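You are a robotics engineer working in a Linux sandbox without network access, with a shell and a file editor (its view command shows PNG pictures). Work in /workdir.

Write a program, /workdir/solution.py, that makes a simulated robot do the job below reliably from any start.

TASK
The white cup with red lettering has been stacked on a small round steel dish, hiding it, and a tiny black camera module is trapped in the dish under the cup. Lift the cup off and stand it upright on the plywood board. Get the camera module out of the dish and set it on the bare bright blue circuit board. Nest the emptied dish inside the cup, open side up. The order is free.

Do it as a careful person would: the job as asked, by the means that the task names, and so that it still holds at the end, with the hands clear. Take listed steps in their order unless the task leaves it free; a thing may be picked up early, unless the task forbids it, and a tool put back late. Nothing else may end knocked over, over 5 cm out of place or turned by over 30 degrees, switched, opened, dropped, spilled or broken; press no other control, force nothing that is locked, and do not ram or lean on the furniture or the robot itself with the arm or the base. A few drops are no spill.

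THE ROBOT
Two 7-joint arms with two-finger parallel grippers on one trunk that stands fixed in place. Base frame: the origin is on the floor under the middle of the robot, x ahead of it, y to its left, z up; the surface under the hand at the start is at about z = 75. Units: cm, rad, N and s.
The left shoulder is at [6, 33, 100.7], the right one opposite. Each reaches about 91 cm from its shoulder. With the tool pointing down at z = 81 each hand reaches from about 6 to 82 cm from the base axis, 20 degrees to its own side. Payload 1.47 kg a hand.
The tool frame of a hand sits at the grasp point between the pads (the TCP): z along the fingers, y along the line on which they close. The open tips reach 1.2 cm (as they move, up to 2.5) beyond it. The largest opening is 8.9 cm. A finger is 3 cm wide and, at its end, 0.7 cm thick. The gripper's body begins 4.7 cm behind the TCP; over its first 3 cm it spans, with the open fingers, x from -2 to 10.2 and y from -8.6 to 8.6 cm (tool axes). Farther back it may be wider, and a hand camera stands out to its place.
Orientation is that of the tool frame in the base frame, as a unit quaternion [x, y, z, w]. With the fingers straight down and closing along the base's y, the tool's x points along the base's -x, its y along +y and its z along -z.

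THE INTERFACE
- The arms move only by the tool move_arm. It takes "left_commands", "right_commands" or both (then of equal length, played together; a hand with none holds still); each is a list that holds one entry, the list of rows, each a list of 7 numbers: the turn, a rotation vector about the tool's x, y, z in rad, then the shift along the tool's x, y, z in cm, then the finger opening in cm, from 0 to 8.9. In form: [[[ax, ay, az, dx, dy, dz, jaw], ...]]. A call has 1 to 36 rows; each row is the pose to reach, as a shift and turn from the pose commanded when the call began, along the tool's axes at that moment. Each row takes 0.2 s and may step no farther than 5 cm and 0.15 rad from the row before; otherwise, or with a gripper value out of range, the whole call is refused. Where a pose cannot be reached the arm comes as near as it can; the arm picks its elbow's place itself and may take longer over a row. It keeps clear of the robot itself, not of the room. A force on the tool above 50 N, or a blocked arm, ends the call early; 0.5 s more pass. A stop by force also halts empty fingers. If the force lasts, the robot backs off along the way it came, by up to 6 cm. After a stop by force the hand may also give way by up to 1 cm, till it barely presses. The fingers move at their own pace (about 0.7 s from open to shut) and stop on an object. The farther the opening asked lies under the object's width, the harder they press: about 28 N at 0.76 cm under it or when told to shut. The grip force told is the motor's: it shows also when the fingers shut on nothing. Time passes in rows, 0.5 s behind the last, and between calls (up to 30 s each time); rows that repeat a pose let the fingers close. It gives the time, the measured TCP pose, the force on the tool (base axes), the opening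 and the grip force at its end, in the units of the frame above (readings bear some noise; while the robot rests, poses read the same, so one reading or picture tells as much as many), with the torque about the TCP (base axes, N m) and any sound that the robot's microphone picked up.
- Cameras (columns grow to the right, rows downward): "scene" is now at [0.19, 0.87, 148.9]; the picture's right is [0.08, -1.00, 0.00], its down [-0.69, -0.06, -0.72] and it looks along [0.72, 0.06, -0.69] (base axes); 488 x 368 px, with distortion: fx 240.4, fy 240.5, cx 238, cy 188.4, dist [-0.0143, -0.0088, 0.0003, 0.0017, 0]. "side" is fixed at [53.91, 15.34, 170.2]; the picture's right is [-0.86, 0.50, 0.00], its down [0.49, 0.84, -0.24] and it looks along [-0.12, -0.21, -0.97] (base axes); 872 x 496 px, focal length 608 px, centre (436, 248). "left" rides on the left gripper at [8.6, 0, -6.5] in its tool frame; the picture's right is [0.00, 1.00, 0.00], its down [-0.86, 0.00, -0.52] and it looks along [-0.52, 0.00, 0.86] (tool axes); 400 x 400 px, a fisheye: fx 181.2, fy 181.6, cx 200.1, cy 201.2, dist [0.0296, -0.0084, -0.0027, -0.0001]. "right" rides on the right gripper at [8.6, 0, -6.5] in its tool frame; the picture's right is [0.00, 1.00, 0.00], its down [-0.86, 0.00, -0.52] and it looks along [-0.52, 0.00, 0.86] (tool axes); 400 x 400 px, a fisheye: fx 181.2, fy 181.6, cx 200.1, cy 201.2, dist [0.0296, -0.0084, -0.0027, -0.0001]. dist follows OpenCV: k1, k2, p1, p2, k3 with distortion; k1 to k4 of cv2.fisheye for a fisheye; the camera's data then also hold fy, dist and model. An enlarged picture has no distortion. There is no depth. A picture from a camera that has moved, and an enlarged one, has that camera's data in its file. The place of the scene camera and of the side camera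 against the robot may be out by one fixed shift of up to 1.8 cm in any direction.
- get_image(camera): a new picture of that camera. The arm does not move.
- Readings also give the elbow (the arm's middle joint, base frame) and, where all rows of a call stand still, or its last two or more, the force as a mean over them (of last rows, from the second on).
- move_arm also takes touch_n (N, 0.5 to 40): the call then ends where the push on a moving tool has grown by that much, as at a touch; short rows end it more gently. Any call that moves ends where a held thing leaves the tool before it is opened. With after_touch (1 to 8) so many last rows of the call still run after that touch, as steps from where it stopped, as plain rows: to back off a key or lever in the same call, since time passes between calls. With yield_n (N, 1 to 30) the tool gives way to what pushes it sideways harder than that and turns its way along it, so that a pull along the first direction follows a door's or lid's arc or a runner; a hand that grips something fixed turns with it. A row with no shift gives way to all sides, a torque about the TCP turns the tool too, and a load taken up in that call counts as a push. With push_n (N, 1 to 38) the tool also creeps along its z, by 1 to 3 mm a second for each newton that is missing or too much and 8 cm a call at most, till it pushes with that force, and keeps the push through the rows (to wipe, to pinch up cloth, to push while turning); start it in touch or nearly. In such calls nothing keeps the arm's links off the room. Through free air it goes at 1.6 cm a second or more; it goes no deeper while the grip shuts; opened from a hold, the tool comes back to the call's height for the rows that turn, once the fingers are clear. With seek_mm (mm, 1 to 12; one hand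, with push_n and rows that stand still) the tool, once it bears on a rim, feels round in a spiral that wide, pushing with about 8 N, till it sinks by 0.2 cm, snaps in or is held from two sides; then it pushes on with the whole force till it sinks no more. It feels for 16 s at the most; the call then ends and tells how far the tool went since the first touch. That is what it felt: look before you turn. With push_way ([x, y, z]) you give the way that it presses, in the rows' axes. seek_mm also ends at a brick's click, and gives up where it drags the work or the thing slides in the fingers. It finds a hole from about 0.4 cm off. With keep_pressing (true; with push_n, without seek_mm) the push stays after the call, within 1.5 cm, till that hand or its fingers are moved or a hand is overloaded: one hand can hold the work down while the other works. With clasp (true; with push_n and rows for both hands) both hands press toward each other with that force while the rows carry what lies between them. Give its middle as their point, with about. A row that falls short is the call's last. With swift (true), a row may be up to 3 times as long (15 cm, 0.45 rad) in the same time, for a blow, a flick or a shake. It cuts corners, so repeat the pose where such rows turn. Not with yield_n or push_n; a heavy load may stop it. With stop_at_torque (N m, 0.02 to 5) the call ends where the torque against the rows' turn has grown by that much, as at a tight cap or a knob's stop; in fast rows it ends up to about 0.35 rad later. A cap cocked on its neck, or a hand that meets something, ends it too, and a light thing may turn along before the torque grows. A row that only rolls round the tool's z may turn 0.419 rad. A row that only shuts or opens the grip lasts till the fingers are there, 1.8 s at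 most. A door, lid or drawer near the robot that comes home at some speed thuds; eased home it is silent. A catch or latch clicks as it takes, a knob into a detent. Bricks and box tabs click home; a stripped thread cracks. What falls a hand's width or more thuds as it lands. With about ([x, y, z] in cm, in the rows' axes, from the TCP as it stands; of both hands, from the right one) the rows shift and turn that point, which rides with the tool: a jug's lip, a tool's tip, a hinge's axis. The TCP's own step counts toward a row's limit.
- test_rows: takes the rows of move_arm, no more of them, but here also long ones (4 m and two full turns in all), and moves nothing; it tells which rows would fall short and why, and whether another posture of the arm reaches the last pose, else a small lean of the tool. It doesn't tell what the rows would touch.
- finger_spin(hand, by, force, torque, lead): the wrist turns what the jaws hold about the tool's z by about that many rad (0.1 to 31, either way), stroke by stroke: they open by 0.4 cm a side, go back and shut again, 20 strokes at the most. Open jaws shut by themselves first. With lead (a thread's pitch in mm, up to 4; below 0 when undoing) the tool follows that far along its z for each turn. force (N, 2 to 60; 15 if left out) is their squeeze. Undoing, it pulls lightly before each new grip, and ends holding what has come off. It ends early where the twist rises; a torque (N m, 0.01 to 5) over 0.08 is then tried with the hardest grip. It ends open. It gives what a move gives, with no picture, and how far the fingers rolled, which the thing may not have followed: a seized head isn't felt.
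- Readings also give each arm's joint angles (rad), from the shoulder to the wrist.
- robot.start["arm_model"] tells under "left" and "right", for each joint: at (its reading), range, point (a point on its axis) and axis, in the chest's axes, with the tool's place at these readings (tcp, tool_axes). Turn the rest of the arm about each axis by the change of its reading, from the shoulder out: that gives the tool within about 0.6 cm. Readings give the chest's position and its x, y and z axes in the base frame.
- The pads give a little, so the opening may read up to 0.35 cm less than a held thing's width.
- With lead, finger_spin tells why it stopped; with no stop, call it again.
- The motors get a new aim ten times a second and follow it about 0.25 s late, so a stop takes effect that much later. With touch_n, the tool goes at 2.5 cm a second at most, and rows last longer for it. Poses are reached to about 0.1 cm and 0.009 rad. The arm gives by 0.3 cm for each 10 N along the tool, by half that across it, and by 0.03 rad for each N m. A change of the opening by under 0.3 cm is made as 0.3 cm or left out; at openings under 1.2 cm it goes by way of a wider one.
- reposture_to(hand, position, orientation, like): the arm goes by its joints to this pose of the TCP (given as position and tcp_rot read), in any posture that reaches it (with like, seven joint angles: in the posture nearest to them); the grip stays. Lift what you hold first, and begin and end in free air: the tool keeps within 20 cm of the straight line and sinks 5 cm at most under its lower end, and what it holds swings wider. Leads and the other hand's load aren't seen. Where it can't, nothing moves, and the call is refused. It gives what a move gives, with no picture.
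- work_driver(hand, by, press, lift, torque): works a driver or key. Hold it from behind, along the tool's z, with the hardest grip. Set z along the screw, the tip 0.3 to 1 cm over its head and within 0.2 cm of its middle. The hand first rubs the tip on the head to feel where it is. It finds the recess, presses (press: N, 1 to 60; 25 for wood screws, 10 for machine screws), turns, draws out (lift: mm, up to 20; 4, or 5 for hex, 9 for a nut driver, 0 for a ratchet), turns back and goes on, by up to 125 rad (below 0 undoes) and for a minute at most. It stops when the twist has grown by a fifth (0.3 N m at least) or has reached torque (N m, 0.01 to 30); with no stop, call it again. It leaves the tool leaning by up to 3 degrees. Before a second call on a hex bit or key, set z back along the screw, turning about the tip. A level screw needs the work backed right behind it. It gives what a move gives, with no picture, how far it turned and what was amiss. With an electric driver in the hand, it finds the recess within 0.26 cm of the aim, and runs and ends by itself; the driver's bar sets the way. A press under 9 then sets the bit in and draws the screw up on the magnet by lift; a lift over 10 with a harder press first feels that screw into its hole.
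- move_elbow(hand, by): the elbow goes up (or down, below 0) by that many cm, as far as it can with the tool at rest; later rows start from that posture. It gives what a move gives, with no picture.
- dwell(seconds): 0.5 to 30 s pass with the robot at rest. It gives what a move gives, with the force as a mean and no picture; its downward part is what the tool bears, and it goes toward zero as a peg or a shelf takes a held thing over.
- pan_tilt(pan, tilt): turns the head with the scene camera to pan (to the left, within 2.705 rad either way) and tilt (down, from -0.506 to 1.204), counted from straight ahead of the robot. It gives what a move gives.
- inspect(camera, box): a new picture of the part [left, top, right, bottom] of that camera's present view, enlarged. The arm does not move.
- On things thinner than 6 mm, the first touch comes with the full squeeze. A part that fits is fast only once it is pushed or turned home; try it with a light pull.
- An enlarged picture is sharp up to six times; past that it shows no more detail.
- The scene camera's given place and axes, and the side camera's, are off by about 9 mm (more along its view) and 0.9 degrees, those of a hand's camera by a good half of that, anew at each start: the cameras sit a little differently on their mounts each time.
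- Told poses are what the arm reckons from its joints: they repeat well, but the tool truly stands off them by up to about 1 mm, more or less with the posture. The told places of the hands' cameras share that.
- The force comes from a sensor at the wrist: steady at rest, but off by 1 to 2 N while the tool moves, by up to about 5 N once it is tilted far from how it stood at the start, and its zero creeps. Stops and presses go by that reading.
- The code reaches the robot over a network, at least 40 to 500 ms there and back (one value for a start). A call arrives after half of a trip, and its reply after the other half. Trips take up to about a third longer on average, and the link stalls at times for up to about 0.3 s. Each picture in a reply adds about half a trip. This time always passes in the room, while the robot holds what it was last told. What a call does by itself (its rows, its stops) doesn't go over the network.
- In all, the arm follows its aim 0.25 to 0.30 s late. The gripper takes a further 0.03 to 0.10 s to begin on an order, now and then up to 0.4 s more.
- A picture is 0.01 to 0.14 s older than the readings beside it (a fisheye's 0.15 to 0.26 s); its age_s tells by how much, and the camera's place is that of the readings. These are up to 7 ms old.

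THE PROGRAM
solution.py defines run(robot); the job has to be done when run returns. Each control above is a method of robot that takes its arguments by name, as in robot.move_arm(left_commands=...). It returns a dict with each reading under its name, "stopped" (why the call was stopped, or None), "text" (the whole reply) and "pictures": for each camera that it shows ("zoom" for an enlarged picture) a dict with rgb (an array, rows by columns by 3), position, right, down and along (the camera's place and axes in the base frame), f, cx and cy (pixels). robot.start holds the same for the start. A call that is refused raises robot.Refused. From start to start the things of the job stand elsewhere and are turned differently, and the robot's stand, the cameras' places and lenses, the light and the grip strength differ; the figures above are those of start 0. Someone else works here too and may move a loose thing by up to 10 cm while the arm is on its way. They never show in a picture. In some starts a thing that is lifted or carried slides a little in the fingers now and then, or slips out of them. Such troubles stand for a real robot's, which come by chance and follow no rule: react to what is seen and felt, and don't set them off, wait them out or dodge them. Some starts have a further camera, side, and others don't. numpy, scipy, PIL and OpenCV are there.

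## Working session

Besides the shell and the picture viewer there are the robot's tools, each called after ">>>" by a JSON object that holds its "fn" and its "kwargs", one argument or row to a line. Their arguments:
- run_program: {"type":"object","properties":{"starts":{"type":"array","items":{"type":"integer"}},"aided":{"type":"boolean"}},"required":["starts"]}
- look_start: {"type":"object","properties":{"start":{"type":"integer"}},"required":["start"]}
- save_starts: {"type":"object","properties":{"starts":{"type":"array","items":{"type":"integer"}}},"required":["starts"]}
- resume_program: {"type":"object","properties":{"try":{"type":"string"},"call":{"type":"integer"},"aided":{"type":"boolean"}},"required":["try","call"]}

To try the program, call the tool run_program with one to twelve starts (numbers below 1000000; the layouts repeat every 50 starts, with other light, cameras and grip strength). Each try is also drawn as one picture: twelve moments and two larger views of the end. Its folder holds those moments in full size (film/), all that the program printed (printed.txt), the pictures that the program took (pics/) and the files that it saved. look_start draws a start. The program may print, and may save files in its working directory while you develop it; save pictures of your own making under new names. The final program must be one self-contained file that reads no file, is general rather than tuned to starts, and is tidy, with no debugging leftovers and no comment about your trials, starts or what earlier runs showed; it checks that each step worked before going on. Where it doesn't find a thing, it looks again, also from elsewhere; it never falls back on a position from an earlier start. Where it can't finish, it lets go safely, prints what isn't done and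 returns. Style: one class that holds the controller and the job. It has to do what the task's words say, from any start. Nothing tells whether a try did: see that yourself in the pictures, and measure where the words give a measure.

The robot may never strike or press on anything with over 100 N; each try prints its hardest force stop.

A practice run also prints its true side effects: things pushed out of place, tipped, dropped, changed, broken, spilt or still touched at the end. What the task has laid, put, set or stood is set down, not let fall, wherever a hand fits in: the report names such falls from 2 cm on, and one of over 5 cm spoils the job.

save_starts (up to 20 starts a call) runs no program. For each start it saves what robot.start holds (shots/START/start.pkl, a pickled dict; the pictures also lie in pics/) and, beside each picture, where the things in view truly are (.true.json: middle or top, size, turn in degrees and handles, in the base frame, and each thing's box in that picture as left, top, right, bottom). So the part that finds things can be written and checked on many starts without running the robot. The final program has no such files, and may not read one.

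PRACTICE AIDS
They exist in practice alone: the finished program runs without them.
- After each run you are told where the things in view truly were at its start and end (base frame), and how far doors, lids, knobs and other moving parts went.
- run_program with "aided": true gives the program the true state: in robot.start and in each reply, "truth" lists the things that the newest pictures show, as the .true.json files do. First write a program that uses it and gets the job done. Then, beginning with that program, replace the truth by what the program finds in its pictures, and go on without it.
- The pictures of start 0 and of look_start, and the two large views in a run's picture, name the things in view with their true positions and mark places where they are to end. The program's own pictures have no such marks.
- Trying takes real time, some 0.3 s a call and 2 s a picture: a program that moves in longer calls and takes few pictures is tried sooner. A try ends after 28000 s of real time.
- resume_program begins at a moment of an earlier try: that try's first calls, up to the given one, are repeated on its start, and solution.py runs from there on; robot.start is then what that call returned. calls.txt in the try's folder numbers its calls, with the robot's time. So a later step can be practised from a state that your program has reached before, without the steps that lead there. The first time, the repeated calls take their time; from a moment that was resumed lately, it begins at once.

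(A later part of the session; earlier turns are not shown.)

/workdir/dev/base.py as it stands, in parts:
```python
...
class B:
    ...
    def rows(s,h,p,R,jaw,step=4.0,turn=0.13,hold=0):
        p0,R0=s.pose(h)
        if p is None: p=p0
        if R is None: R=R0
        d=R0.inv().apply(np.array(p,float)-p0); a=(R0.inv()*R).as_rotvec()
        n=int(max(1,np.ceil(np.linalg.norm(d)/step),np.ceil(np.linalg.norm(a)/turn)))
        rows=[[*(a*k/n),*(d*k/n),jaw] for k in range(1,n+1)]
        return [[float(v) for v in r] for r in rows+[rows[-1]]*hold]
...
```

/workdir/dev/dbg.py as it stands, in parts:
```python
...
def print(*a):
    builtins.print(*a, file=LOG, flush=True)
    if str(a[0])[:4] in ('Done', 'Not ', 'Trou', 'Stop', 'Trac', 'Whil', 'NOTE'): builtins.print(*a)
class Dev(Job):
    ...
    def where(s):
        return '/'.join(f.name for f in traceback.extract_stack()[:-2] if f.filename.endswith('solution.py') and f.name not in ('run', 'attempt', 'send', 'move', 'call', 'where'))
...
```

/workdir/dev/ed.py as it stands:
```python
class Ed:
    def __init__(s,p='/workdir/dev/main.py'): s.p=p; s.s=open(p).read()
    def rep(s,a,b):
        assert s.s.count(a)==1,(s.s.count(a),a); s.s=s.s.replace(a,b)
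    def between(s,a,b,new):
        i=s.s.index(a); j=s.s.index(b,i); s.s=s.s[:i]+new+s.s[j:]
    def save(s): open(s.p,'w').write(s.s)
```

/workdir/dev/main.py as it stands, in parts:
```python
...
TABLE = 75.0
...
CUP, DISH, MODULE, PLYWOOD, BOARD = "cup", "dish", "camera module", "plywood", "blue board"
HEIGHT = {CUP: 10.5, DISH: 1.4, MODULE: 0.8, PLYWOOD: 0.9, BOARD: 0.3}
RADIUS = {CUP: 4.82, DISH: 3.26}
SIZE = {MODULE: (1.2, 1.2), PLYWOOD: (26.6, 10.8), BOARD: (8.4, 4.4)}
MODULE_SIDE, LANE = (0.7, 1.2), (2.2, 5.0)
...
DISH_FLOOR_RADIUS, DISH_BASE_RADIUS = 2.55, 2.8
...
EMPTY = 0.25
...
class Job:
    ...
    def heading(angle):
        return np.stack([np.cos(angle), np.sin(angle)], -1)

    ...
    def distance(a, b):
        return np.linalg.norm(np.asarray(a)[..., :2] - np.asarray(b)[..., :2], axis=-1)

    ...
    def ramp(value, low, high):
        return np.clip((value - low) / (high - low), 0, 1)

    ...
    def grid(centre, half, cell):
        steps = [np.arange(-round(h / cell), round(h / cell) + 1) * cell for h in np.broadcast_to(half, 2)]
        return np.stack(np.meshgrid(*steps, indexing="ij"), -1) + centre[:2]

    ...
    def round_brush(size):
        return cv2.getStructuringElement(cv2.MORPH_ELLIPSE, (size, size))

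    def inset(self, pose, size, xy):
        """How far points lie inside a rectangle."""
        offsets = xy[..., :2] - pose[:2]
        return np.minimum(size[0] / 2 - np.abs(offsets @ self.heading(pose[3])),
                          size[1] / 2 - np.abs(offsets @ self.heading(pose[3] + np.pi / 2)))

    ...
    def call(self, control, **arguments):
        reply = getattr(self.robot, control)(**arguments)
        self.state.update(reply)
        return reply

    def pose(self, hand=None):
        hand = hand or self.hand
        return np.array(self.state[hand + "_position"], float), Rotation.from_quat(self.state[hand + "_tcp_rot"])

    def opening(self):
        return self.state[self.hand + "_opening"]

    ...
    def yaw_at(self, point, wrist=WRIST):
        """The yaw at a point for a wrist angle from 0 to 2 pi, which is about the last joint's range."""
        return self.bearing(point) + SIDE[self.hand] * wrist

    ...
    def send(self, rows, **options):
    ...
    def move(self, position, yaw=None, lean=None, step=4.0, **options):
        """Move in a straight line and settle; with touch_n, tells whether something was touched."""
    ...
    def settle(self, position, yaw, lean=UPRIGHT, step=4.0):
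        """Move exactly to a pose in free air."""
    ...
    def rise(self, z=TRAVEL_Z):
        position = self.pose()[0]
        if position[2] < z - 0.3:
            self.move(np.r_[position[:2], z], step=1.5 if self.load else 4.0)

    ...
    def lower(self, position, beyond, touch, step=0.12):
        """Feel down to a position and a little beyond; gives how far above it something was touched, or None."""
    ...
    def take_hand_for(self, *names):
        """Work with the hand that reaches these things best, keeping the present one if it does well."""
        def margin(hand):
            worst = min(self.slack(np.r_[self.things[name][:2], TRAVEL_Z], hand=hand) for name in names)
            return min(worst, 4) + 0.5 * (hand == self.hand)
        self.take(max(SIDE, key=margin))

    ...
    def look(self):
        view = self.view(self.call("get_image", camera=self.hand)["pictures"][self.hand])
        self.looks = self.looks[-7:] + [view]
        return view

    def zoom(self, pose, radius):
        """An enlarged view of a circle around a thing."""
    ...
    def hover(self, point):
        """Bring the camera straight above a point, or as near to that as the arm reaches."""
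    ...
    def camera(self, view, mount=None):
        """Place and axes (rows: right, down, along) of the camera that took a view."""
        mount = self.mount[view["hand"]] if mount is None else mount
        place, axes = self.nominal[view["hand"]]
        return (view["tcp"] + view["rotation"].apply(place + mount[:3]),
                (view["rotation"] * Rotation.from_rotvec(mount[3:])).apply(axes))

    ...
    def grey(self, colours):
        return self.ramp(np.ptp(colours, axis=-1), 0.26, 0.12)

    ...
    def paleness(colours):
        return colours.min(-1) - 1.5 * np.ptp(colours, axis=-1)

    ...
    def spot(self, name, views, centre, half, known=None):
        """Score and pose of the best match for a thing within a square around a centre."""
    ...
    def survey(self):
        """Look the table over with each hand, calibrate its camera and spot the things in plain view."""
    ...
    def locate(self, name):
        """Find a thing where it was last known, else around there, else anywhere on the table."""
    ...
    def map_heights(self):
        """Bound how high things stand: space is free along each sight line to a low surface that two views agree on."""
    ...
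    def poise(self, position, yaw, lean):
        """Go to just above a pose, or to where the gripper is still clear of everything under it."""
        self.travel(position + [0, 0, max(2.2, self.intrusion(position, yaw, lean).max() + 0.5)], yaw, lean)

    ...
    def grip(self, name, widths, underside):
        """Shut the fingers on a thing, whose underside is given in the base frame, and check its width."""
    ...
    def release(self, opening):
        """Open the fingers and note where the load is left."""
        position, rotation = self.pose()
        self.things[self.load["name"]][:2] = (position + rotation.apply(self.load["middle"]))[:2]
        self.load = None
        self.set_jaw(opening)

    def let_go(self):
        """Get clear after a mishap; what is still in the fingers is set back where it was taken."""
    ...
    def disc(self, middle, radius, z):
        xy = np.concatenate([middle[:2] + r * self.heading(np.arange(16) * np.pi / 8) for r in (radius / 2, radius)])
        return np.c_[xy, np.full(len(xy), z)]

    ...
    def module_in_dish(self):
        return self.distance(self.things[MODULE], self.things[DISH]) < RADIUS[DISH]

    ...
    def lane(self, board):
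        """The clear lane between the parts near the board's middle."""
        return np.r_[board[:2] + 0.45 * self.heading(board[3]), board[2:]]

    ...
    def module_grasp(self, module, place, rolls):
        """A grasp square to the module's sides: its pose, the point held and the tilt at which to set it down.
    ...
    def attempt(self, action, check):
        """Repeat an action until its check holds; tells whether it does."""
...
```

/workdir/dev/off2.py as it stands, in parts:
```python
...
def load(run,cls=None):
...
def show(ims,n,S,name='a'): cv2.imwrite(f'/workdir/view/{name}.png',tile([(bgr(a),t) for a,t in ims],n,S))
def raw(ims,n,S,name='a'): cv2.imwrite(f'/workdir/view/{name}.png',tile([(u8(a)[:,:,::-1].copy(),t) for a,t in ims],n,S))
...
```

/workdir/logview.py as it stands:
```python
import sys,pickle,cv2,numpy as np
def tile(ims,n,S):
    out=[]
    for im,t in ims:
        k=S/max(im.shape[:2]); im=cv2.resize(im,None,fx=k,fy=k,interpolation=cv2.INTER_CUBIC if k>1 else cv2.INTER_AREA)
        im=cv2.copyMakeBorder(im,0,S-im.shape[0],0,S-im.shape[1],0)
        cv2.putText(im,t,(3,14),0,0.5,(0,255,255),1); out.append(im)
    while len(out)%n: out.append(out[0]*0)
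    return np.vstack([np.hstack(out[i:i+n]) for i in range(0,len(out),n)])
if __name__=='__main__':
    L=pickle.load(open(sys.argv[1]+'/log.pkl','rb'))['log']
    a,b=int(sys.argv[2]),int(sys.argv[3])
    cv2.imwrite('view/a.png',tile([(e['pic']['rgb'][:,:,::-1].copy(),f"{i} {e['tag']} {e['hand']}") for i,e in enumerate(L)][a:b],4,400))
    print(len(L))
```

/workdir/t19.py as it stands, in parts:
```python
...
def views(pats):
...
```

```bash
cd /workdir; cat > t22.py <<'EOF'
import sys; sys.path.insert(0,'dev')
from off2 import *
ims=[]
for a in sys.argv[1:]:
    r,ii=a.split(':'); s,V=load('*'+r.replace('_','_start'))
    for i in ii.split(','): ims.append((V[int(i)]['rgb'],f"{r} {i}"))
n=4 if len(ims)>9 else 3
raw(ims,n,1260//n)
EOF
python3 t22.py 024_710:44,60,64 024_734:42,66,68 024_833:44,48 024_822:36,48 024_809:83,144; grep -n "turn_dish_over" runs/024_start710/log.txt | tail -22 | cut -c1-170
```

```text
287:234 t=404.0 job/turn_dish_over/poise/travel/settle r [33.59, -2.93, 87.63] q=0.4,0.1,-2.7 e=-23 F=[-0.1, 0.0, -0.4] op=7.55 
288:235 t=406.5 job/turn_dish_over/lower r [33.63, -2.91, 84.08] q=0.4,0.1,-2.7 e=-22 F=[-0.1, 0.1, -0.4] op=7.55 TOUCH
289:236 t=407.6 job/turn_dish_over/lower r [33.65, -2.91, 84.03] q=0.4,0.1,-2.7 e=-22 F=[-0.2, -0.3, 0.0] op=7.55 TOUCH
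290:237 t=409.3 job/turn_dish_over/grip/set_jaw r [33.62, -2.92, 84.07] q=0.4,0.1,-2.7 e=-22 F=[-0.1, 0.0, -0.4] op=0.0 
291:238 t=411.0 job/turn_dish_over/grip/set_jaw r [33.62, -2.92, 84.07] q=0.4,0.1,-2.7 e=-22 F=[-0.1, 0.0, -0.4] op=7.55 
303:246 t=428.2 job/turn_dish_over/poise/travel r [33.69, -3.15, 94.96] q=0.6,-0.2,-2.6 e=-24 F=[-0.3, 0.0, -0.3] op=7.62 
304:247 t=429.7 job/turn_dish_over/poise/travel/settle r [33.66, -3.22, 87.67] q=0.6,-0.2,-2.7 e=-22 F=[-0.5, -0.1, -0.2] op=7.62 
305:248 t=434.2 job/turn_dish_over/lower r [33.66, -3.13, 79.38] q=0.6,-0.2,-2.8 e=-20 F=[-0.4, 0.1, 0.0] op=7.62 
306:249 t=438.2 job/turn_dish_over/lower r [33.64, -3.13, 77.75] q=0.6,-0.2,-2.8 e=-20 F=[-0.1, 0.1, -0.2] op=7.62 
307:250 t=439.8 job/turn_dish_over/grip/set_jaw r [33.74, -3.1, 78.11] q=0.6,-0.2,-2.8 e=-20 F=[-0.5, 0.1, 9.0] op=5.88 
309:251 t=441.5 job/turn_dish_over/carry r [33.6, -3.13, 79.51] q=0.6,-0.2,-2.8 e=-20 F=[-0.4, 0.1, -0.7] op=5.88 
311:252 t=445.4 job/turn_dish_over/carry r [51.53, -15.39, 79.81] q=0.2,-0.2,-2.8 e=-27 F=[-0.3, 0.0, -0.6] op=5.88 
313:253 t=447.5 job/turn_dish_over r [50.5, -14.91, 81.33] q=0.6,-0.4,-2.8 e=-24 F=[-0.3, -0.3, -0.5] op=5.88 
314:254 t=449.6 job/turn_dish_over r [49.5, -14.4, 81.37] q=0.9,-0.5,-2.5 e=-25 F=[-0.2, -0.2, -0.4] op=5.88 
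315:255 t=451.7 job/turn_dish_over r [48.78, -14.16, 80.46] q=1.6,-1.1,-1.6 e=-20 F=[0.0, -0.1, 0.1] op=5.88 
316:256 t=453.1 job/turn_dish_over/lower r [48.77, -14.19, 79.99] q=1.6,-1.1,-1.5 e=-19 F=[-0.2, 0.0, 0.1] op=5.88 
318:257 t=455.7 job/turn_dish_over/lower r [48.71, -14.13, 79.13] q=1.6,-1.1,-1.5 e=-18 F=[0.0, -0.2, 0.5] op=5.88 TOUCH
320:258 t=457.0 job/turn_dish_over/release/set_jaw r [48.71, -14.13, 79.13] q=1.6,-1.1,-1.5 e=-18 F=[0.0, -0.1, 0.4] op=7.96 
321:259 t=459.3 job/turn_dish_over r [48.68, -14.18, 85.12] q=1.8,-1.3,-1.5 e=-25 F=[0.1, -0.2, 0.1] op=7.96 
322:260 t=461.0 job/turn_dish_over/travel/rise r [48.65, -14.22, 94.98] q=1.8,-1.1,-1.4 e=-41 F=[0.1, -0.1, 0.5] op=7.96 
323:261 t=463.1 job/turn_dish_over/travel r [50.63, -14.92, 95.01] q=2.2,-1.6,-1.9 e=-43 F=[-0.3, -0.4, -0.1] op=7.96 
324:262 t=466.0 job/turn_dish_over/travel/raise_elbow r [50.65, -14.9, 94.96] q=0.6,-0.2,-2.4 e=-30 F=[-0.4, -0.1, -0.1] op=7.96 
```

View /workdir/view/a.png

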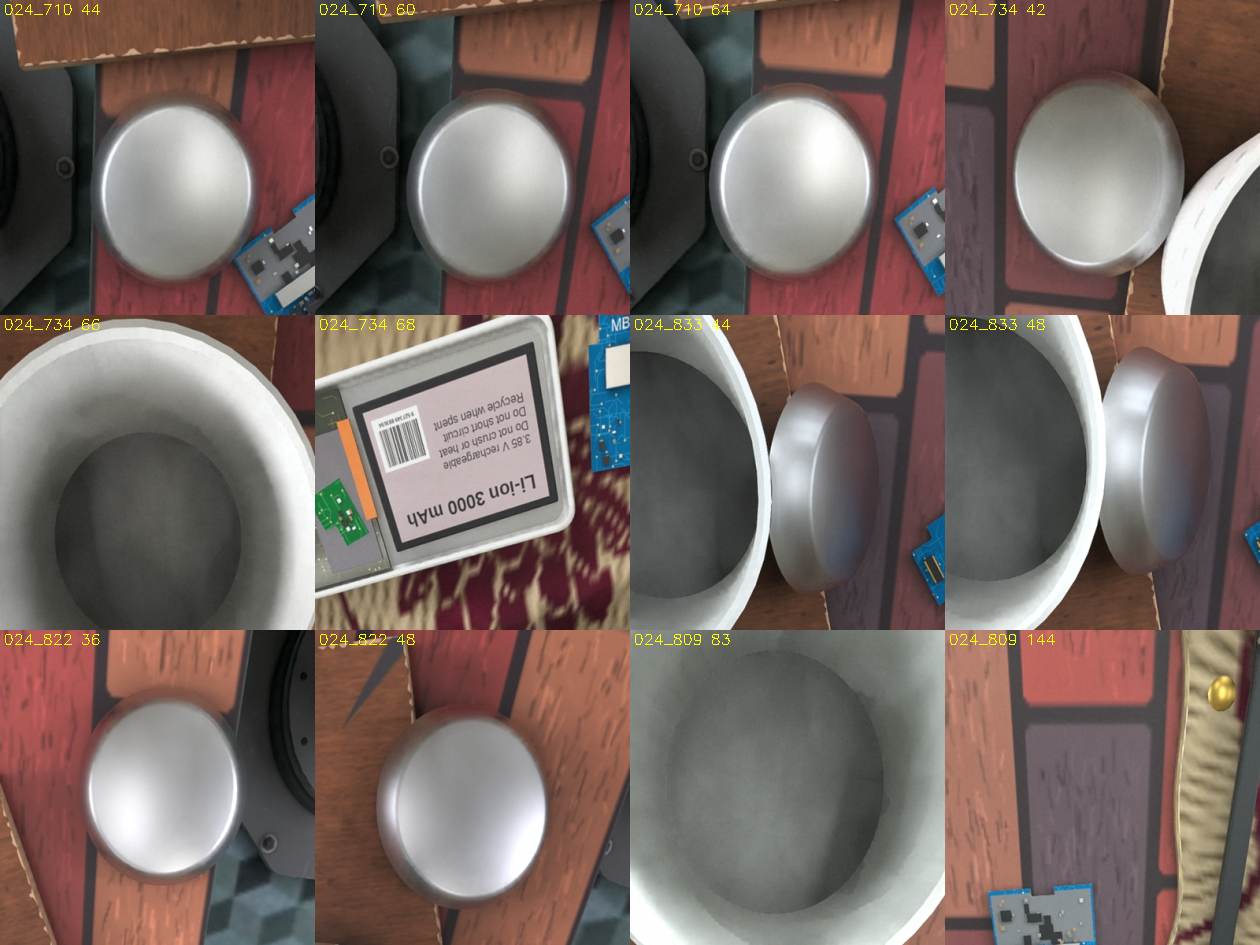

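```bash
cd /workdir; cat > t23.py <<'EOF'
import sys,re; sys.path.insert(0,'dev')
from off2 import *
class J(Job):
    def fit_circle(self, view, pose, radius):
        def misfit(circle, points): return self.distance(points, circle) - circle[2]
        ways = self.heading(np.arange(90) * np.pi / 45)
        circle = np.r_[pose[:2], radius]
        for spread in (0.5, 0.25):
            radii = circle[2] + np.linspace(-spread, spread, 41)
            colours, seen = self.colours(view, circle[:2] + ways[:, None] * radii[:, None], pose[2], 0.8)
            fall = -np.gradient(self.paleness(colours), axis=1) * self.grey(np.roll(colours, round(2.5 / spread), 1))
            points = circle[:2] + ways * radii[(fall * seen)[:, 2:-2].argmax(1) + 2, None]
            fit = least_squares(misfit, circle, args=(points,), loss="cauchy", f_scale=0.05)
            circle = fit.x
        st=(fall*seen)[:,2:-2].max(1)/0.0125
        return [np.mean((np.abs(fit.fun) < 0.1)&(st>t)) for t in (-9,0.5,1,2)]
R={}
for r in sorted(glob.glob('runs/02[234]_*')):
    s,V=load('/workdir/'+r,J); L=open(r+'/log.txt').read().splitlines(); prev=None
    for l in L:
        m=re.search(r'SPOT \S+ (cup|dish) ([\d.]+) \[([^\]]*)\]',l)
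        if m: prev=(m[1],float(m[2]),np.array(m[3].split(),float))
        m=re.search(r'CIRCLE (\S+) ([\d.]+) \[([^\]]*)\] #(\d+)',l)
        if m:
            v=V[int(m[4])]; s.hand=v['hand']; p=np.array(m[3].split(),float)
            if 'check_dish' == m[1].split('/')[-1]: k='floor'; sh=s.fit_circle(v,p,DISH_FLOOR_RADIUS)
            elif prev[0]=='cup': k='cup'; sh=s.fit_circle(v,prev[2],RADIUS[CUP])
            elif p[2]<75 and prev[0]!='up': prev=('up',)+prev[1:]; continue
            else:
                k=prev[0]; sh=s.fit_circle(v,prev[2],RADIUS[DISH]) if k=='dish' else s.fit_circle(v,np.r_[prev[2][:2],76.4,0],DISH_BASE_RADIUS)
                t=v['truth'].get('steel parts dish')
                if t and s.distance(t['centre'],p)>1: k+='_false'
            R.setdefault(k,[]).append(sh+[prev[1]])
for k,a in R.items():
    a=np.array(a); print(k,len(a))
    for q in (0,3,10,50,90,100): print('   ',q,np.percentile(a,q,axis=0))
EOF
python3 t23.py
```

```text
cup 232
    0 [0.98 0.98 0.98 0.98 0.96]
    3 [1. 1. 1. 1. 1.]
    10 [1. 1. 1. 1. 1.]
    50 [1. 1. 1. 1. 1.]
    90 [1. 1. 1. 1. 1.]
    100 [1. 1. 1. 1. 1.]
dish 90
    0 [0.62 0.51 0.33 0.23 0.51]
    3 [0.81 0.81 0.81 0.81 0.93]
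    10 [0.88 0.88 0.88 0.88 0.95]
    50 [1.   1.   1.   1.   0.98]
    90 [1. 1. 1. 1. 1.]
    100 [1. 1. 1. 1. 1.]
floor 51
    0 [0.49 0.48 0.34 0.12 1.  ]
    3 [1. 1. 1. 1. 1.]
    10 [1. 1. 1. 1. 1.]
    50 [1. 1. 1. 1. 1.]
    90 [1. 1. 1. 1. 1.]
    100 [1. 1. 1. 1. 1.]
up 13
    0 [0.7  0.66 0.62 0.6  0.56]
    3 [0.72 0.7  0.67 0.64 0.57]
    10 [0.77 0.77 0.77 0.73 0.61]
    50 [0.82 0.82 0.82 0.82 0.74]
    90 [0.93 0.93 0.93 0.93 0.8 ]
    100 [0.94 0.94 0.94 0.94 0.85]
dish_false 100
    0 [0.39 0.18 0.04 0.   0.36]
    3 [0.4  0.23 0.06 0.   0.38]
    10 [0.43 0.31 0.11 0.   0.4 ]
    50 [0.5  0.4  0.32 0.19 0.49]
    90 [0.59 0.51 0.43 0.4  0.58]
    100 [0.7  0.67 0.56 0.52 0.72]
up_false 34
    0 [0.44 0.17 0.14 0.   0.37]
    3 [0.47 0.22 0.2  0.01 0.37]
    10 [0.48 0.31 0.21 0.04 0.38]
    50 [0.53 0.45 0.32 0.18 0.45]
    90 [0.62 0.56 0.45 0.41 0.56]
    100 [0.71 0.61 0.51 0.47 0.64]
```

```bash
cd /workdir; cat > /tmp/e.py <<'EOF'
import sys; sys.path.insert(0,'/workdir/dev')
from ed import Ed
e=Ed()
e.rep('''            points = circle[:2] + ways * radii[(fall * seen)[:, 2:-2].argmax(1) + 2, None]
''','''            fall = (fall * seen)[:, 2:-2] / (radii[1] - radii[0])
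            points = circle[:2] + ways * radii[fall.argmax(1) + 2, None]
''')
e.rep('''        place = self.camera(view)[0]
        return np.mean(np.abs(fit.fun) < 0.1), np.r_[place + (np.r_[circle[:2], pose[2]] - place) * radius / circle[2], 0]
''','''        place, found = self.camera(view)[0], (np.abs(fit.fun) < 0.1) & (fall.max(1) > 1)
        return found.mean(), np.r_[place + (np.r_[circle[:2], pose[2]] - place) * radius / circle[2], 0]
''')
e.rep('np.r_[pose[:2], TABLE + HEIGHT[DISH], 0], DISH_BASE_RADIUS)','np.r_[exact[:2], TABLE + HEIGHT[DISH]], DISH_BASE_RADIUS)')
e.rep('''        stopped = self.call("move_arm", **{self.hand + "_commands": [rows]}, **options)["stopped"]
        if self.load and self.opening() < EMPTY:
            raise RuntimeError(f"the {self.load['name']} is not in the fingers")
        if stopped and not options:
            raise RuntimeError(stopped)
        return bool(stopped)
''','''        stopped = self.call("move_arm", **{self.hand + "_commands": [rows]}, **options)["stopped"]
        if self.load and self.opening() < EMPTY:
            raise RuntimeError(f"the {self.load['name']} is not in the fingers")
        return stopped
''')
e.rep('''            touched = self.send(rows + rows[-1:] * 2 * last, **options)
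            if touched or last:
                return touched
''','''            stopped = self.send(rows + rows[-1:] * 2 * last, **options)
            if stopped and not options:
                raise RuntimeError(stopped)
            if stopped or last:
                return bool(stopped)
''')
e.rep('''            self.release(self.load["jaw"] if self.opening() > EMPTY else 0)
        self.rise()
''','''            self.release(self.load["jaw"] if self.opening() > EMPTY else 0)
        try:
            self.rise()
        except RuntimeError:
            self.rise()
''')
# board change detection
e.rep('MODULE_SIDE, LANE = (0.7, 1.2), (2.2, 5.0)','MODULE_SIDE = (0.7, 1.2)')
e.rep('''        self.surveyed, self.looks, self.heights = [], [], None
''','''        self.surveyed, self.looks, self.heights, self.bare_board = [], [], None, None
''')
e.between('''    def new_blocks(self, views, xy, z):''','''        blocks = np.zeros_like(evidence)''','''    def board_changes(self, view, xy):
        """Where the board looks different from when it was first measured."""
        (first_view, then), now = self.bare_board, self.things[BOARD]
        turn = Rotation.from_rotvec([0, 0, now[3] - then[3]]).as_matrix()[:2, :2]
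        before = self.colours(first_view, then[:2] + (xy - now[:2]) @ turn, then[2])[0]
        change = np.abs(self.colours(view, xy, now[2])[0] - before).max(-1)
        brush = self.round_brush(round(0.35 / (xy[1, 0, 0] - xy[0, 0, 0])) | 1)
        return cv2.dilate(cv2.erode(self.ramp(change, 0.25, 0.45), brush), brush, iterations=3)

    def new_blocks(self, views, xy, z):
        """Evidence of small blocks: black ones in the dish, elsewhere colourless ones that were not there at the start."""
        cell, from_dish = xy[1, 0, 0] - xy[0, 0, 0], self.distance(xy, self.things[DISH])
        on_board = self.inset(self.things[BOARD], SIZE[BOARD], xy) > 0
        evidence = self.evidence(views, xy, z, self.colourless) * (from_dish > RADIUS[DISH] + 0.1)
        evidence[on_board] *= self.board_changes(views[0], xy)[on_board]
        evidence = np.where(from_dish < 2.4, self.evidence(views, xy, z, self.black), evidence)
        old = self.evidence(self.surveyed, xy, TABLE + 0.3, lambda c: self.grey(1.3 * c) * (c.max(-1) < 0.4))
        old[on_board | (from_dish < 7)] = 0
''')
e.rep('''        score, exact = self.spot(name, [view], pose, 1.5)
''','''        score, exact = self.spot(name, [view], pose, 1.5)
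        if name == BOARD and score > 0.42:
            self.bare_board = self.bare_board or (view, exact)
''')
e.save()
EOF
python3 /tmp/e.py
cat > dev/x5.py <<'EOF'
def job(s):
    rng = np.random.default_rng(int(abs(s.state['right_position'][0]) * 1000))
    s.survey(); s.attempt(s.stand_cup, s.check_cup)
    s.take_hand_for(MODULE, BOARD); s.jaw[s.hand] = 2.2; s.locate(BOARD); s.locate(DISH); s.map_heights()
    def true():
        t = s.truth['camera module']; return np.r_[t['centre'][:2], t['foot_top_z'][1], np.radians(t['yaw'])], t
    for k in range(7):
        try:
            B = s.locate(BOARD)
            m, t = true(); s.things[MODULE] = m
            for off in (rng.uniform(-5, 5, 2), np.zeros(2)):
                place = m + np.r_[off, 0, 0]; s.hover(place)
                s.zoom(place, 8); s.log[-1].update(tag='S', place=place)
            m, t = true(); s.things[MODULE] = m
            s.zoom(m, 2.6); s.log[-1].update(tag='M', place=m)
            (grasp, yaw, lean), held, tilt = s.module_grasp(m, s.lane(B), [])
            s.poise(grasp, yaw, lean); s.lower(grasp, 0.6, 2); s.move(s.pose()[0] + [0, 0, 0.1])
            s.grip(MODULE, (0.55, 1.8), s.disc(m, 0.9, 75)); s.rise(81)
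            p = B[:2] + rng.uniform(-3.8, 3.8) * s.heading(B[3]) + rng.uniform(-1.8, 1.8) * s.heading(B[3] + np.pi / 2)
            s.settle(np.r_[p, 81], s.yaw_at(p, rng.uniform(2, 4)), rng.uniform(-0.3, 0.3, 2) * 2)
            s.move(np.r_[p, 78 + rng.choice([1, 2, 2.5])])
            s.release(2.2); s.rise(); s.look()
        except RuntimeError as e:
            print('Trouble', e); s.let_go(); s.look()
EOF
cat dev/main.py dev/dbg.py dev/x5.py > solution.py; python3 -c "import ast;ast.parse(open('solution.py').read())"
```

```text
(no output)
```

>>> {"fn": "run_program", "kwargs": {
  "starts": [826,822,833,809,710,741],
  "aided": true
}}

```text
start 826: the program ran to its end; ended at 323 s after 192 calls; force stops 0; side effects: none; picture: runs/025_start826/film.png
truly, at the start (base frame, cm): white tool cup middle [46.8, -12.0, 81.7], turned 90.0 degrees; plywood work board middle [35.7, 17.5, 75.4], turned -44.0 degrees; blue main board middle [55.6, -4.1, 75.1], turned -85.0 degrees
truly, at the end (base frame, cm): white tool cup middle [35.6, 17.6, 81.2], turned 121.0 degrees; plywood work board middle [35.7, 17.5, 75.4], turned -44.0 degrees; camera module middle [55.9, 2.4, 75.4], turned 157.0 degrees; blue main board middle [55.6, -4.1, 75.1], turned -85.0 degrees; steel parts dish middle [46.8, -12.0, 75.7], turned 90.0 degrees; solder reel middle [64.0, 7.5, 76.3], turned 90.0 degrees; black board brush middle [55.5, 11.5, 75.8], turned 87.0 degrees; iron stand middle [78.3, -10.3, 79.2], turned 90.0 degrees; phone battery middle [77.6, 10.6, 75.4], turned 88.0 degrees; red screwdriver middle [57.5, 27.5, 75.6], turned 160.0 degrees; dark phone mid-frame middle [69.0, 24.5, 75.3], turned 82.0 degrees; small green sensor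 board middle [77.2, 16.2, 75.7], turned 100.0 degrees; opened white phone middle [77.8, 13.4, 75.3], turned 86.0 degrees; tip sponge middle [83.9, -10.3, 76.0]; black antenna board middle [85.9, -1.9, 75.1], turned 93.0 degrees; pale phone mid-frame middle [59.0, -28.0, 75.3], turned 95.0 degrees
truly, parts that move: tweezers leg turns from 0 (shut) to 5 (open) degrees: -0 at the start, -0 to -0 on the way, -0 at the end; phone louder key slides from 0 (shut) to 1 (open) mm: -0 at the start, -0 to -0 on the way, -0 at the end; near board screw turns from 0 (shut) to 360 (open) degrees: 0 at the start, 0 to 0 on the way, 0 at the end
Trouble the camera module is not in the fingers
Trouble the fingers missed the camera module
Trouble the fingers missed the camera module

start 822: the program ran to its end; ended at 335 s after 196 calls; force stops 0; side effects: camera module tipped; picture: runs/025_start822/film.png
truly, at the start (base frame, cm): white tool cup middle [46.8, -12.0, 81.7], turned 90.0 degrees; plywood work board middle [35.1, 29.0, 75.4], turned 112.0 degrees; blue main board middle [55.9, -9.8, 75.1], turned -160.0 degrees; black board brush middle [55.5, 11.5, 75.8], turned 87.0 degrees; solder reel middle [64.0, 7.5, 76.3], turned 90.0 degrees; red screwdriver middle [57.5, 27.5, 75.6], turned 160.0 degrees
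truly, at the end (base frame, cm): white tool cup middle [35.0, 29.1, 81.2], turned 131.0 degrees; plywood work board middle [35.1, 29.0, 75.4], turned 112.0 degrees; camera module middle [53.1, -13.3, 75.6], turned -160.0 degrees; blue main board middle [56.0, -10.0, 75.1], turned -160.0 degrees; steel parts dish middle [46.8, -12.0, 75.7], turned 90.0 degrees; pale phone mid-frame middle [59.0, -28.0, 75.3], turned 95.0 degrees; iron stand middle [78.3, -10.3, 79.2], turned 90.0 degrees; solder reel middle [64.0, 7.5, 76.3], turned 90.0 degrees; black board brush middle [55.5, 11.5, 75.8], turned 87.0 degrees; tip sponge middle [83.9, -10.3, 76.0]; phone battery middle [77.6, 10.6, 75.4], turned 88.0 degrees; opened white phone middle [77.8, 13.4, 75.3], turned 86.0 degrees; small green sensor board middle [77.2, 16.2, 75.7], turned 100.0 degrees; small white cable box middle [71.5, -44.5, 76.5], turned 162.0 degrees; tweezers leg middle [35.3, -40.0, 75.4], turned to -0.0 degrees (shut 0.0, open 5.0); steel tweezers middle [34.7, -39.0, 75.4], turned 90.0 degrees
truly, parts that move: tweezers leg turns from 0 (shut) to 5 (open) degrees: -0 at the start, -0 to -0 on the way, -0 at the end; red main switch turns from -12 (shut) to 12 (open) degrees: 12 at the start, 12 to 12 on the way, 12 at the end

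start 833: the program ran to its end; ended at 285 s after 195 calls; force stops 0; side effects: camera module tipped; picture: runs/025_start833/film.png
truly, at the start (base frame, cm): white tool cup middle [41.8, -17.0, 81.7], turned 90.0 degrees; plywood work board middle [27.4, -3.2, 75.4], turned -76.0 degrees; blue main board middle [41.6, -6.9, 75.1], turned -145.0 degrees; black board brush middle [50.5, 6.5, 75.8], turned 87.0 degrees; solder reel middle [59.0, 2.5, 76.3], turned 90.0 degrees; tweezers leg middle [30.3, -45.0, 75.4], turned to -0.0 degrees (shut 0.0, open 5.0); steel tweezers middle [29.7, -44.0, 75.4], turned 90.0 degrees; red screwdriver middle [52.5, 22.5, 75.6], turned 160.0 degrees; pale phone mid-frame middle [54.0, -33.0, 75.3], turned 95.0 degrees; dark phone mid-frame middle [64.0, 19.5, 75.3], turned 82.0 degrees
truly, at the end (base frame, cm): white tool cup middle [27.0, -3.4, 81.2], turned 121.0 degrees; plywood work board middle [27.4, -3.2, 75.4], turned -76.0 degrees; camera module middle [42.5, -7.3, 75.6], turned -178.0 degrees; blue main board middle [41.6, -6.9, 75.1], turned -145.0 degrees; steel parts dish middle [41.9, -17.0, 75.7], turned 91.0 degrees; black board brush middle [50.5, 6.5, 75.8], turned 87.0 degrees; solder reel middle [59.0, 2.5, 76.3], turned 90.0 degrees; pale phone mid-frame middle [54.0, -33.0, 75.3], turned 95.0 degrees; iron stand middle [73.3, -15.3, 79.2], turned 90.0 degrees; red screwdriver middle [52.5, 22.5, 75.6], turned 160.0 degrees; brass wool middle [73.9, -15.3, 76.4], turned 90.0 degrees; phone battery middle [72.6, 5.6, 75.4], turned 87.0 degrees; dark phone mid-frame middle [64.0, 19.5, 75.3], turned 82.0 degrees; small green sensor board middle [72.2, 11.1, 75.7], turned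 100.0 degrees; opened white phone middle [72.8, 8.4, 75.3], turned 86.0 degrees; red glue box middle [62.5, 41.0, 81.0], turned 95.0 degrees
truly, parts that move: tweezers leg turns from 0 (shut) to 5 (open) degrees: -0 at the start, -0 to -0 on the way, -0 at the end; phone power key slides from 0 (shut) to 1 (open) mm: -0 at the start, -0 to -0 on the way, -0 at the end
Trouble the fingers missed the camera module
Trouble the fingers missed the camera module

start 809: the program ran to its end; ended at 277 s after 193 calls; force stops 0; side effects: none; picture: runs/025_start809/film.png
truly, at the start (base frame, cm): white tool cup middle [46.8, -12.0, 81.7], turned 90.0 degrees; plywood work board middle [37.2, 20.7, 75.4], turned -99.0 degrees; blue main board middle [49.8, 3.7, 75.1], turned -5.0 degrees; black board brush middle [55.5, 11.5, 75.8], turned 87.0 degrees
truly, at the end (base frame, cm): white tool cup middle [37.3, 20.4, 81.2], turned 121.0 degrees; plywood work board middle [37.2, 20.7, 75.4], turned -99.0 degrees; camera module middle [54.3, 3.6, 75.4], turned 54.0 degrees; blue main board middle [49.8, 3.7, 75.1], turned -5.0 degrees; steel parts dish middle [46.8, -12.0, 75.7], turned 90.0 degrees; solder reel middle [64.0, 7.5, 76.3], turned 90.0 degrees; black board brush middle [55.5, 11.6, 75.8], turned 87.0 degrees; phone battery middle [77.6, 10.6, 75.4], turned 88.0 degrees; red screwdriver middle [57.5, 27.5, 75.6], turned 160.0 degrees; iron stand middle [78.3, -10.3, 79.2], turned 90.0 degrees; dark phone mid-frame middle [69.0, 24.5, 75.3], turned 82.0 degrees; small green sensor board middle [77.2, 16.2, 75.7], turned 100.0 degrees; opened white phone middle [77.8, 13.4, 75.3], turned 86.0 degrees; black antenna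 board middle [85.9, -1.9, 75.1], turned 93.0 degrees; tip sponge middle [83.9, -10.3, 76.0]; pale phone mid-frame middle [59.0, -28.0, 75.3], turned 95.0 degrees
truly, parts that move: tweezers leg turns from 0 (shut) to 5 (open) degrees: -0 at the start, -0 to -0 on the way, -0 at the end; red main switch turns from -12 (shut) to 12 (open) degrees: 12 at the start, 12 to 12 on the way, 12 at the end; far board screw turns from 0 (shut) to 360 (open) degrees: 0 at the start, 0 to 0 on the way, 0 at the end
Trouble the fingers missed the camera module
Trouble the fingers missed the camera module

start 710: the program ran to its end; ended at 295 s after 196 calls; force stops 0; side effects: none; picture: runs/025_start710/film.png
truly, at the start (base frame, cm): white tool cup middle [51.8, -12.0, 81.7], turned 90.0 degrees; plywood work board middle [40.8, 9.1, 75.4], turned -171.0 degrees; blue main board middle [41.2, -5.5, 75.1], turned 40.0 degrees; steel tweezers middle [39.7, -39.0, 75.4], turned 90.0 degrees; tweezers leg middle [40.3, -40.0, 75.4], turned to -0.0 degrees (shut 0.0, open 5.0); black board brush middle [60.5, 11.5, 75.8], turned 87.0 degrees; solder reel middle [69.0, 7.5, 76.3], turned 90.0 degrees
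truly, at the end (base frame, cm): white tool cup middle [40.9, 9.1, 81.2], turned 115.0 degrees; plywood work board middle [40.8, 9.1, 75.4], turned -171.0 degrees; camera module middle [45.1, -2.2, 75.4], turned 160.0 degrees; blue main board middle [41.2, -5.4, 75.1], turned 40.0 degrees; steel parts dish middle [51.8, -12.0, 75.7], turned 90.0 degrees; black board brush middle [60.5, 11.5, 75.8], turned 87.0 degrees; solder reel middle [69.0, 7.5, 76.3], turned 90.0 degrees; pale phone mid-frame middle [64.0, -28.0, 75.3], turned 95.0 degrees; tweezers leg middle [40.3, -40.0, 75.4], turned to -0.0 degrees (shut 0.0, open 5.0); steel tweezers middle [39.7, -39.0, 75.4], turned 90.0 degrees; red screwdriver middle [62.5, 27.5, 75.6], turned 160.0 degrees
truly, parts that move: tweezers leg turns from 0 (shut) to 5 (open) degrees: -0 at the start, -0 to -0 on the way, -0 at the end

start 741: the program ran to its end; ended at 254 s after 173 calls; force stops 0; side effects: none; picture: runs/025_start741/film.png
truly, at the start (base frame, cm): white tool cup middle [46.8, -17.0, 81.7], turned 90.0 degrees; plywood work board middle [32.5, 2.0, 75.4], turned -101.0 degrees; blue main board middle [73.6, -22.7, 75.1], turned 86.0 degrees; tweezers leg middle [35.3, -45.0, 75.4], turned to -0.0 degrees (shut 0.0, open 5.0); steel tweezers middle [34.7, -44.0, 75.4], turned 90.0 degrees; pale phone mid-frame middle [59.0, -33.0, 75.3], turned 95.0 degrees; black board brush middle [55.5, 6.5, 75.8], turned 87.0 degrees; white adaptor box middle [56.5, -60.0, 78.0], turned 86.0 degrees
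truly, at the end (base frame, cm): white tool cup middle [32.6, 1.9, 81.2], turned 137.0 degrees; plywood work board middle [32.5, 2.0, 75.4], turned -101.0 degrees; camera module middle [80.0, -19.3, 75.4], turned -150.0 degrees; blue main board middle [73.6, -22.7, 75.1], turned 86.0 degrees; steel parts dish middle [46.8, -17.0, 75.7], turned 90.0 degrees; iron stand middle [78.2, -14.2, 79.2], turned 83.0 degrees; brass wool middle [78.8, -14.3, 76.4], turned 83.0 degrees; tip sponge middle [83.7, -15.0, 76.0]; black antenna board middle [85.9, -6.9, 75.1], turned 93.0 degrees; blue smartphone middle [96.8, -27.4, 75.4], turned 83.0 degrees; green screwdriver middle [92.1, 1.1, 75.6], turned 90.0 degrees; pale phone mid-frame middle [59.0, -33.0, 75.3], turned 95.0 degrees; phone battery middle [77.6, 5.6, 75.4], turned 87.0 degrees; solder reel middle [64.0, 2.5, 76.3], turned 90.0 degrees; charging board middle [102.2, -5.0, 75.1], turned 90.0 degrees; opened white phone middle [77.8, 8.4, 75.3], turned 86.0 degrees
truly, parts that move: tweezers leg turns from 0 (shut) to 5 (open) degrees: -0 at the start, -0 to -0 on the way, -0 at the end; red main switch turns from -12 (shut) to 12 (open) degrees: 12 at the start, 12 to 12 on the way, 12 at the end; right socket switch turns from -12 (shut) to 12 (open) degrees: -12 at the start, -12 to -12 on the way, -12 at the end; phone power key slides from 0 (shut) to 1 (open) mm: -0 at the start, -0 to -0 on the way, -0 at the end; phone louder key slides from 0 (shut) to 1 (open) mm: -0 at the start, -0 to -0 on the way, -0 at the end; left socket switch turns from -12 (shut) to 12 (open) degrees: -12 at the start, -12 to -12 on the way, -12 at the end; phone quieter key slides from 0 (shut) to 1 (open) mm: -0 at the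 start, -0 to -0 on the way, -0 at the end
Trouble the arm falls short
Trouble the arm falls short
Trouble the arm falls short
Trouble the arm falls short
Trouble the arm falls short
```

```bash
cd /workdir; cat > t24.py <<'EOF'
import sys; sys.path.insert(0,'dev')
from off2 import *
ims=[];bad=[]
n=0
for r in sorted(glob.glob('/workdir/runs/025_*')):
    s,V=load(r); L=pickle.load(open(r+'/log.pkl','rb'))['log']
    v=[v for v in V if 'measure' in v['tag'] and 'check_cup' not in v['tag'] and 'stand_cup' not in v['tag']][0]; s.things=v['things']; s.hand=v['hand']
    s.bare_board=(v,s.spot(BOARD,[v],s.things[BOARD],1.5)[1]); last=None
    for i,(v,e) in enumerate(zip(V,L)):
        if v['tag'] in 'SM':
            t=v['truth']['camera module']; c=np.array(t['centre']); s.things=v['things']
            if s.module_in_dish(): continue
            sc,p=s.spot(MODULE,[v],e['place'],5 if v['tag']=='S' else 1.5); d=s.distance(p,c); ins=s.inset(s.things[BOARD],SIZE[BOARD],c)
            face='lens' if t['tilt']<35 else 'side' if t['tilt']<130 else 'back'
            ok=d<0.8 and sc>0.36 if v['tag']=='S' else d<0.35 and sc>0.65 and face==s.module_face
            n+=1
            if not ok:
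                print(r[-3:],i,v['tag'],'sc %.2f d %.2f inset %.1f'%(sc,d,ins),t['tilt'],s.module_face)
                if v['tag']=='M' and (last is None or s.distance(last,c)>0.2):
                    last=c; xy=s.grid(e['place'],3.1,3.1/120)
                    ims+=[(np.exp(s.colours(v,xy,75.9)[0])*160,f'{r[-3:]} {i}'),(np.dstack([s.new_blocks([v],xy,75.9),s.evidence([v],xy,75.9,s.colourless),s.board_changes(v,xy)])*255,'')]
print(n); show(ims[:30],6,210)
EOF
python3 t24.py
```

```text
710 31 M sc 0.53 d 0.18 inset 1.6 180 side
710 37 M sc 0.20 d 3.86 inset -2.2 90 side
710 49 M sc 0.00 d 5.06 inset -2.0 0 back
710 55 M sc 0.00 d 7.24 inset 2.1 2 back
710 61 M sc 0.00 d 0.97 inset -0.4 167 back
741 31 M sc 0.00 d 1.12 inset 0.8 0 back
741 35 S sc 0.00 d 13.84 inset -1.9 0 back
741 36 S sc 0.48 d 5.76 inset -1.9 0 side
741 37 M sc 0.00 d 4.38 inset -1.9 0 back
741 41 S sc 0.55 d 6.58 inset -1.8 0 side
741 42 S sc 0.48 d 5.81 inset -1.8 0 side
741 43 M sc 0.00 d 4.38 inset -1.8 0 back
741 47 S sc 0.00 d 11.26 inset -1.8 0 back
741 48 S sc 0.48 d 5.74 inset -1.8 0 side
741 49 M sc 0.00 d 4.38 inset -1.8 0 back
741 53 S sc 0.00 d 14.49 inset -1.8 0 back
741 54 S sc 0.48 d 5.81 inset -1.8 0 side
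741 55 M sc 0.00 d 4.38 inset -1.8 0 back
741 59 S sc 0.18 d 5.94 inset -1.8 0 back
741 60 S sc 0.47 d 5.74 inset -1.8 0 side
741 61 M sc 0.00 d 4.38 inset -1.8 0 back
809 37 M sc 0.00 d 7.28 inset -4.9 90 back
809 43 M sc 0.20 d 4.84 inset -5.5 0 side
809 47 S sc 0.40 d 3.22 inset 0.4 180 back
809 49 M sc 0.55 d 0.14 inset 0.4 180 back
809 53 S sc 0.31 d 5.93 inset -0.2 12 back
809 55 M sc 0.41 d 5.35 inset -0.2 12 side
822 37 M sc 0.00 d 7.60 inset -1.0 180 back
822 49 M sc 0.00 d 10.87 inset -3.1 0 back
822 61 M sc 0.00 d 8.80 inset -1.3 0 back
826 37 M sc 0.09 d 0.59 inset -1.6 180 back
826 43 M sc 0.50 d 5.76 inset 1.1 180 lens
833 37 M sc 0.53 d 5.69 inset -2.6 180 lens
833 55 M sc 0.00 d 4.29 inset -5.3 180 back
108
```

View /workdir/view/a.png

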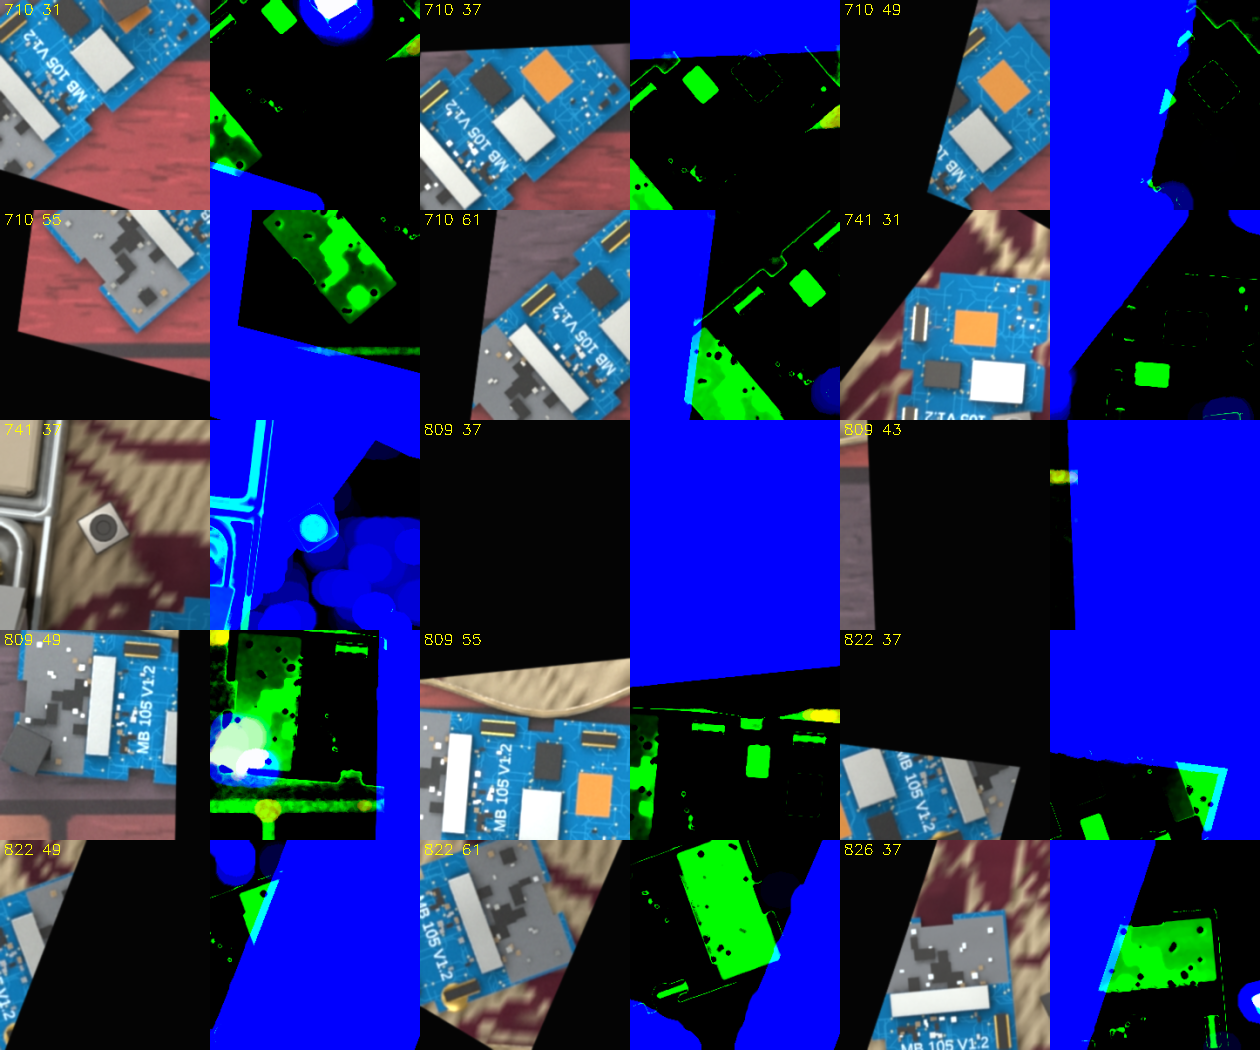

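```bash
cd /workdir; sed -i "s/            if s.module_in_dish(): continue/            if v['tag']=='M': e['place']=c\n            if s.module_in_dish(): continue/" t24.py; python3 t24.py
```

```text
741 35 S sc 0.00 d 13.84 inset -1.9 0 back
741 36 S sc 0.48 d 5.76 inset -1.9 0 side
741 37 M sc 0.00 d 4.38 inset -1.9 0 back
741 41 S sc 0.55 d 6.58 inset -1.8 0 side
741 42 S sc 0.48 d 5.81 inset -1.8 0 side
741 43 M sc 0.00 d 4.38 inset -1.8 0 back
741 47 S sc 0.00 d 11.26 inset -1.8 0 back
741 48 S sc 0.48 d 5.74 inset -1.8 0 side
741 49 M sc 0.00 d 4.38 inset -1.8 0 back
741 53 S sc 0.00 d 14.49 inset -1.8 0 back
741 54 S sc 0.48 d 5.81 inset -1.8 0 side
741 55 M sc 0.00 d 4.38 inset -1.8 0 back
741 59 S sc 0.18 d 5.94 inset -1.8 0 back
741 60 S sc 0.47 d 5.74 inset -1.8 0 side
741 61 M sc 0.00 d 4.38 inset -1.8 0 back
809 47 S sc 0.40 d 3.22 inset 0.4 180 back
809 49 M sc 0.56 d 0.12 inset 0.4 180 back
809 53 S sc 0.31 d 5.93 inset -0.2 12 back
826 43 M sc 0.50 d 4.38 inset 1.1 180 lens
108
```

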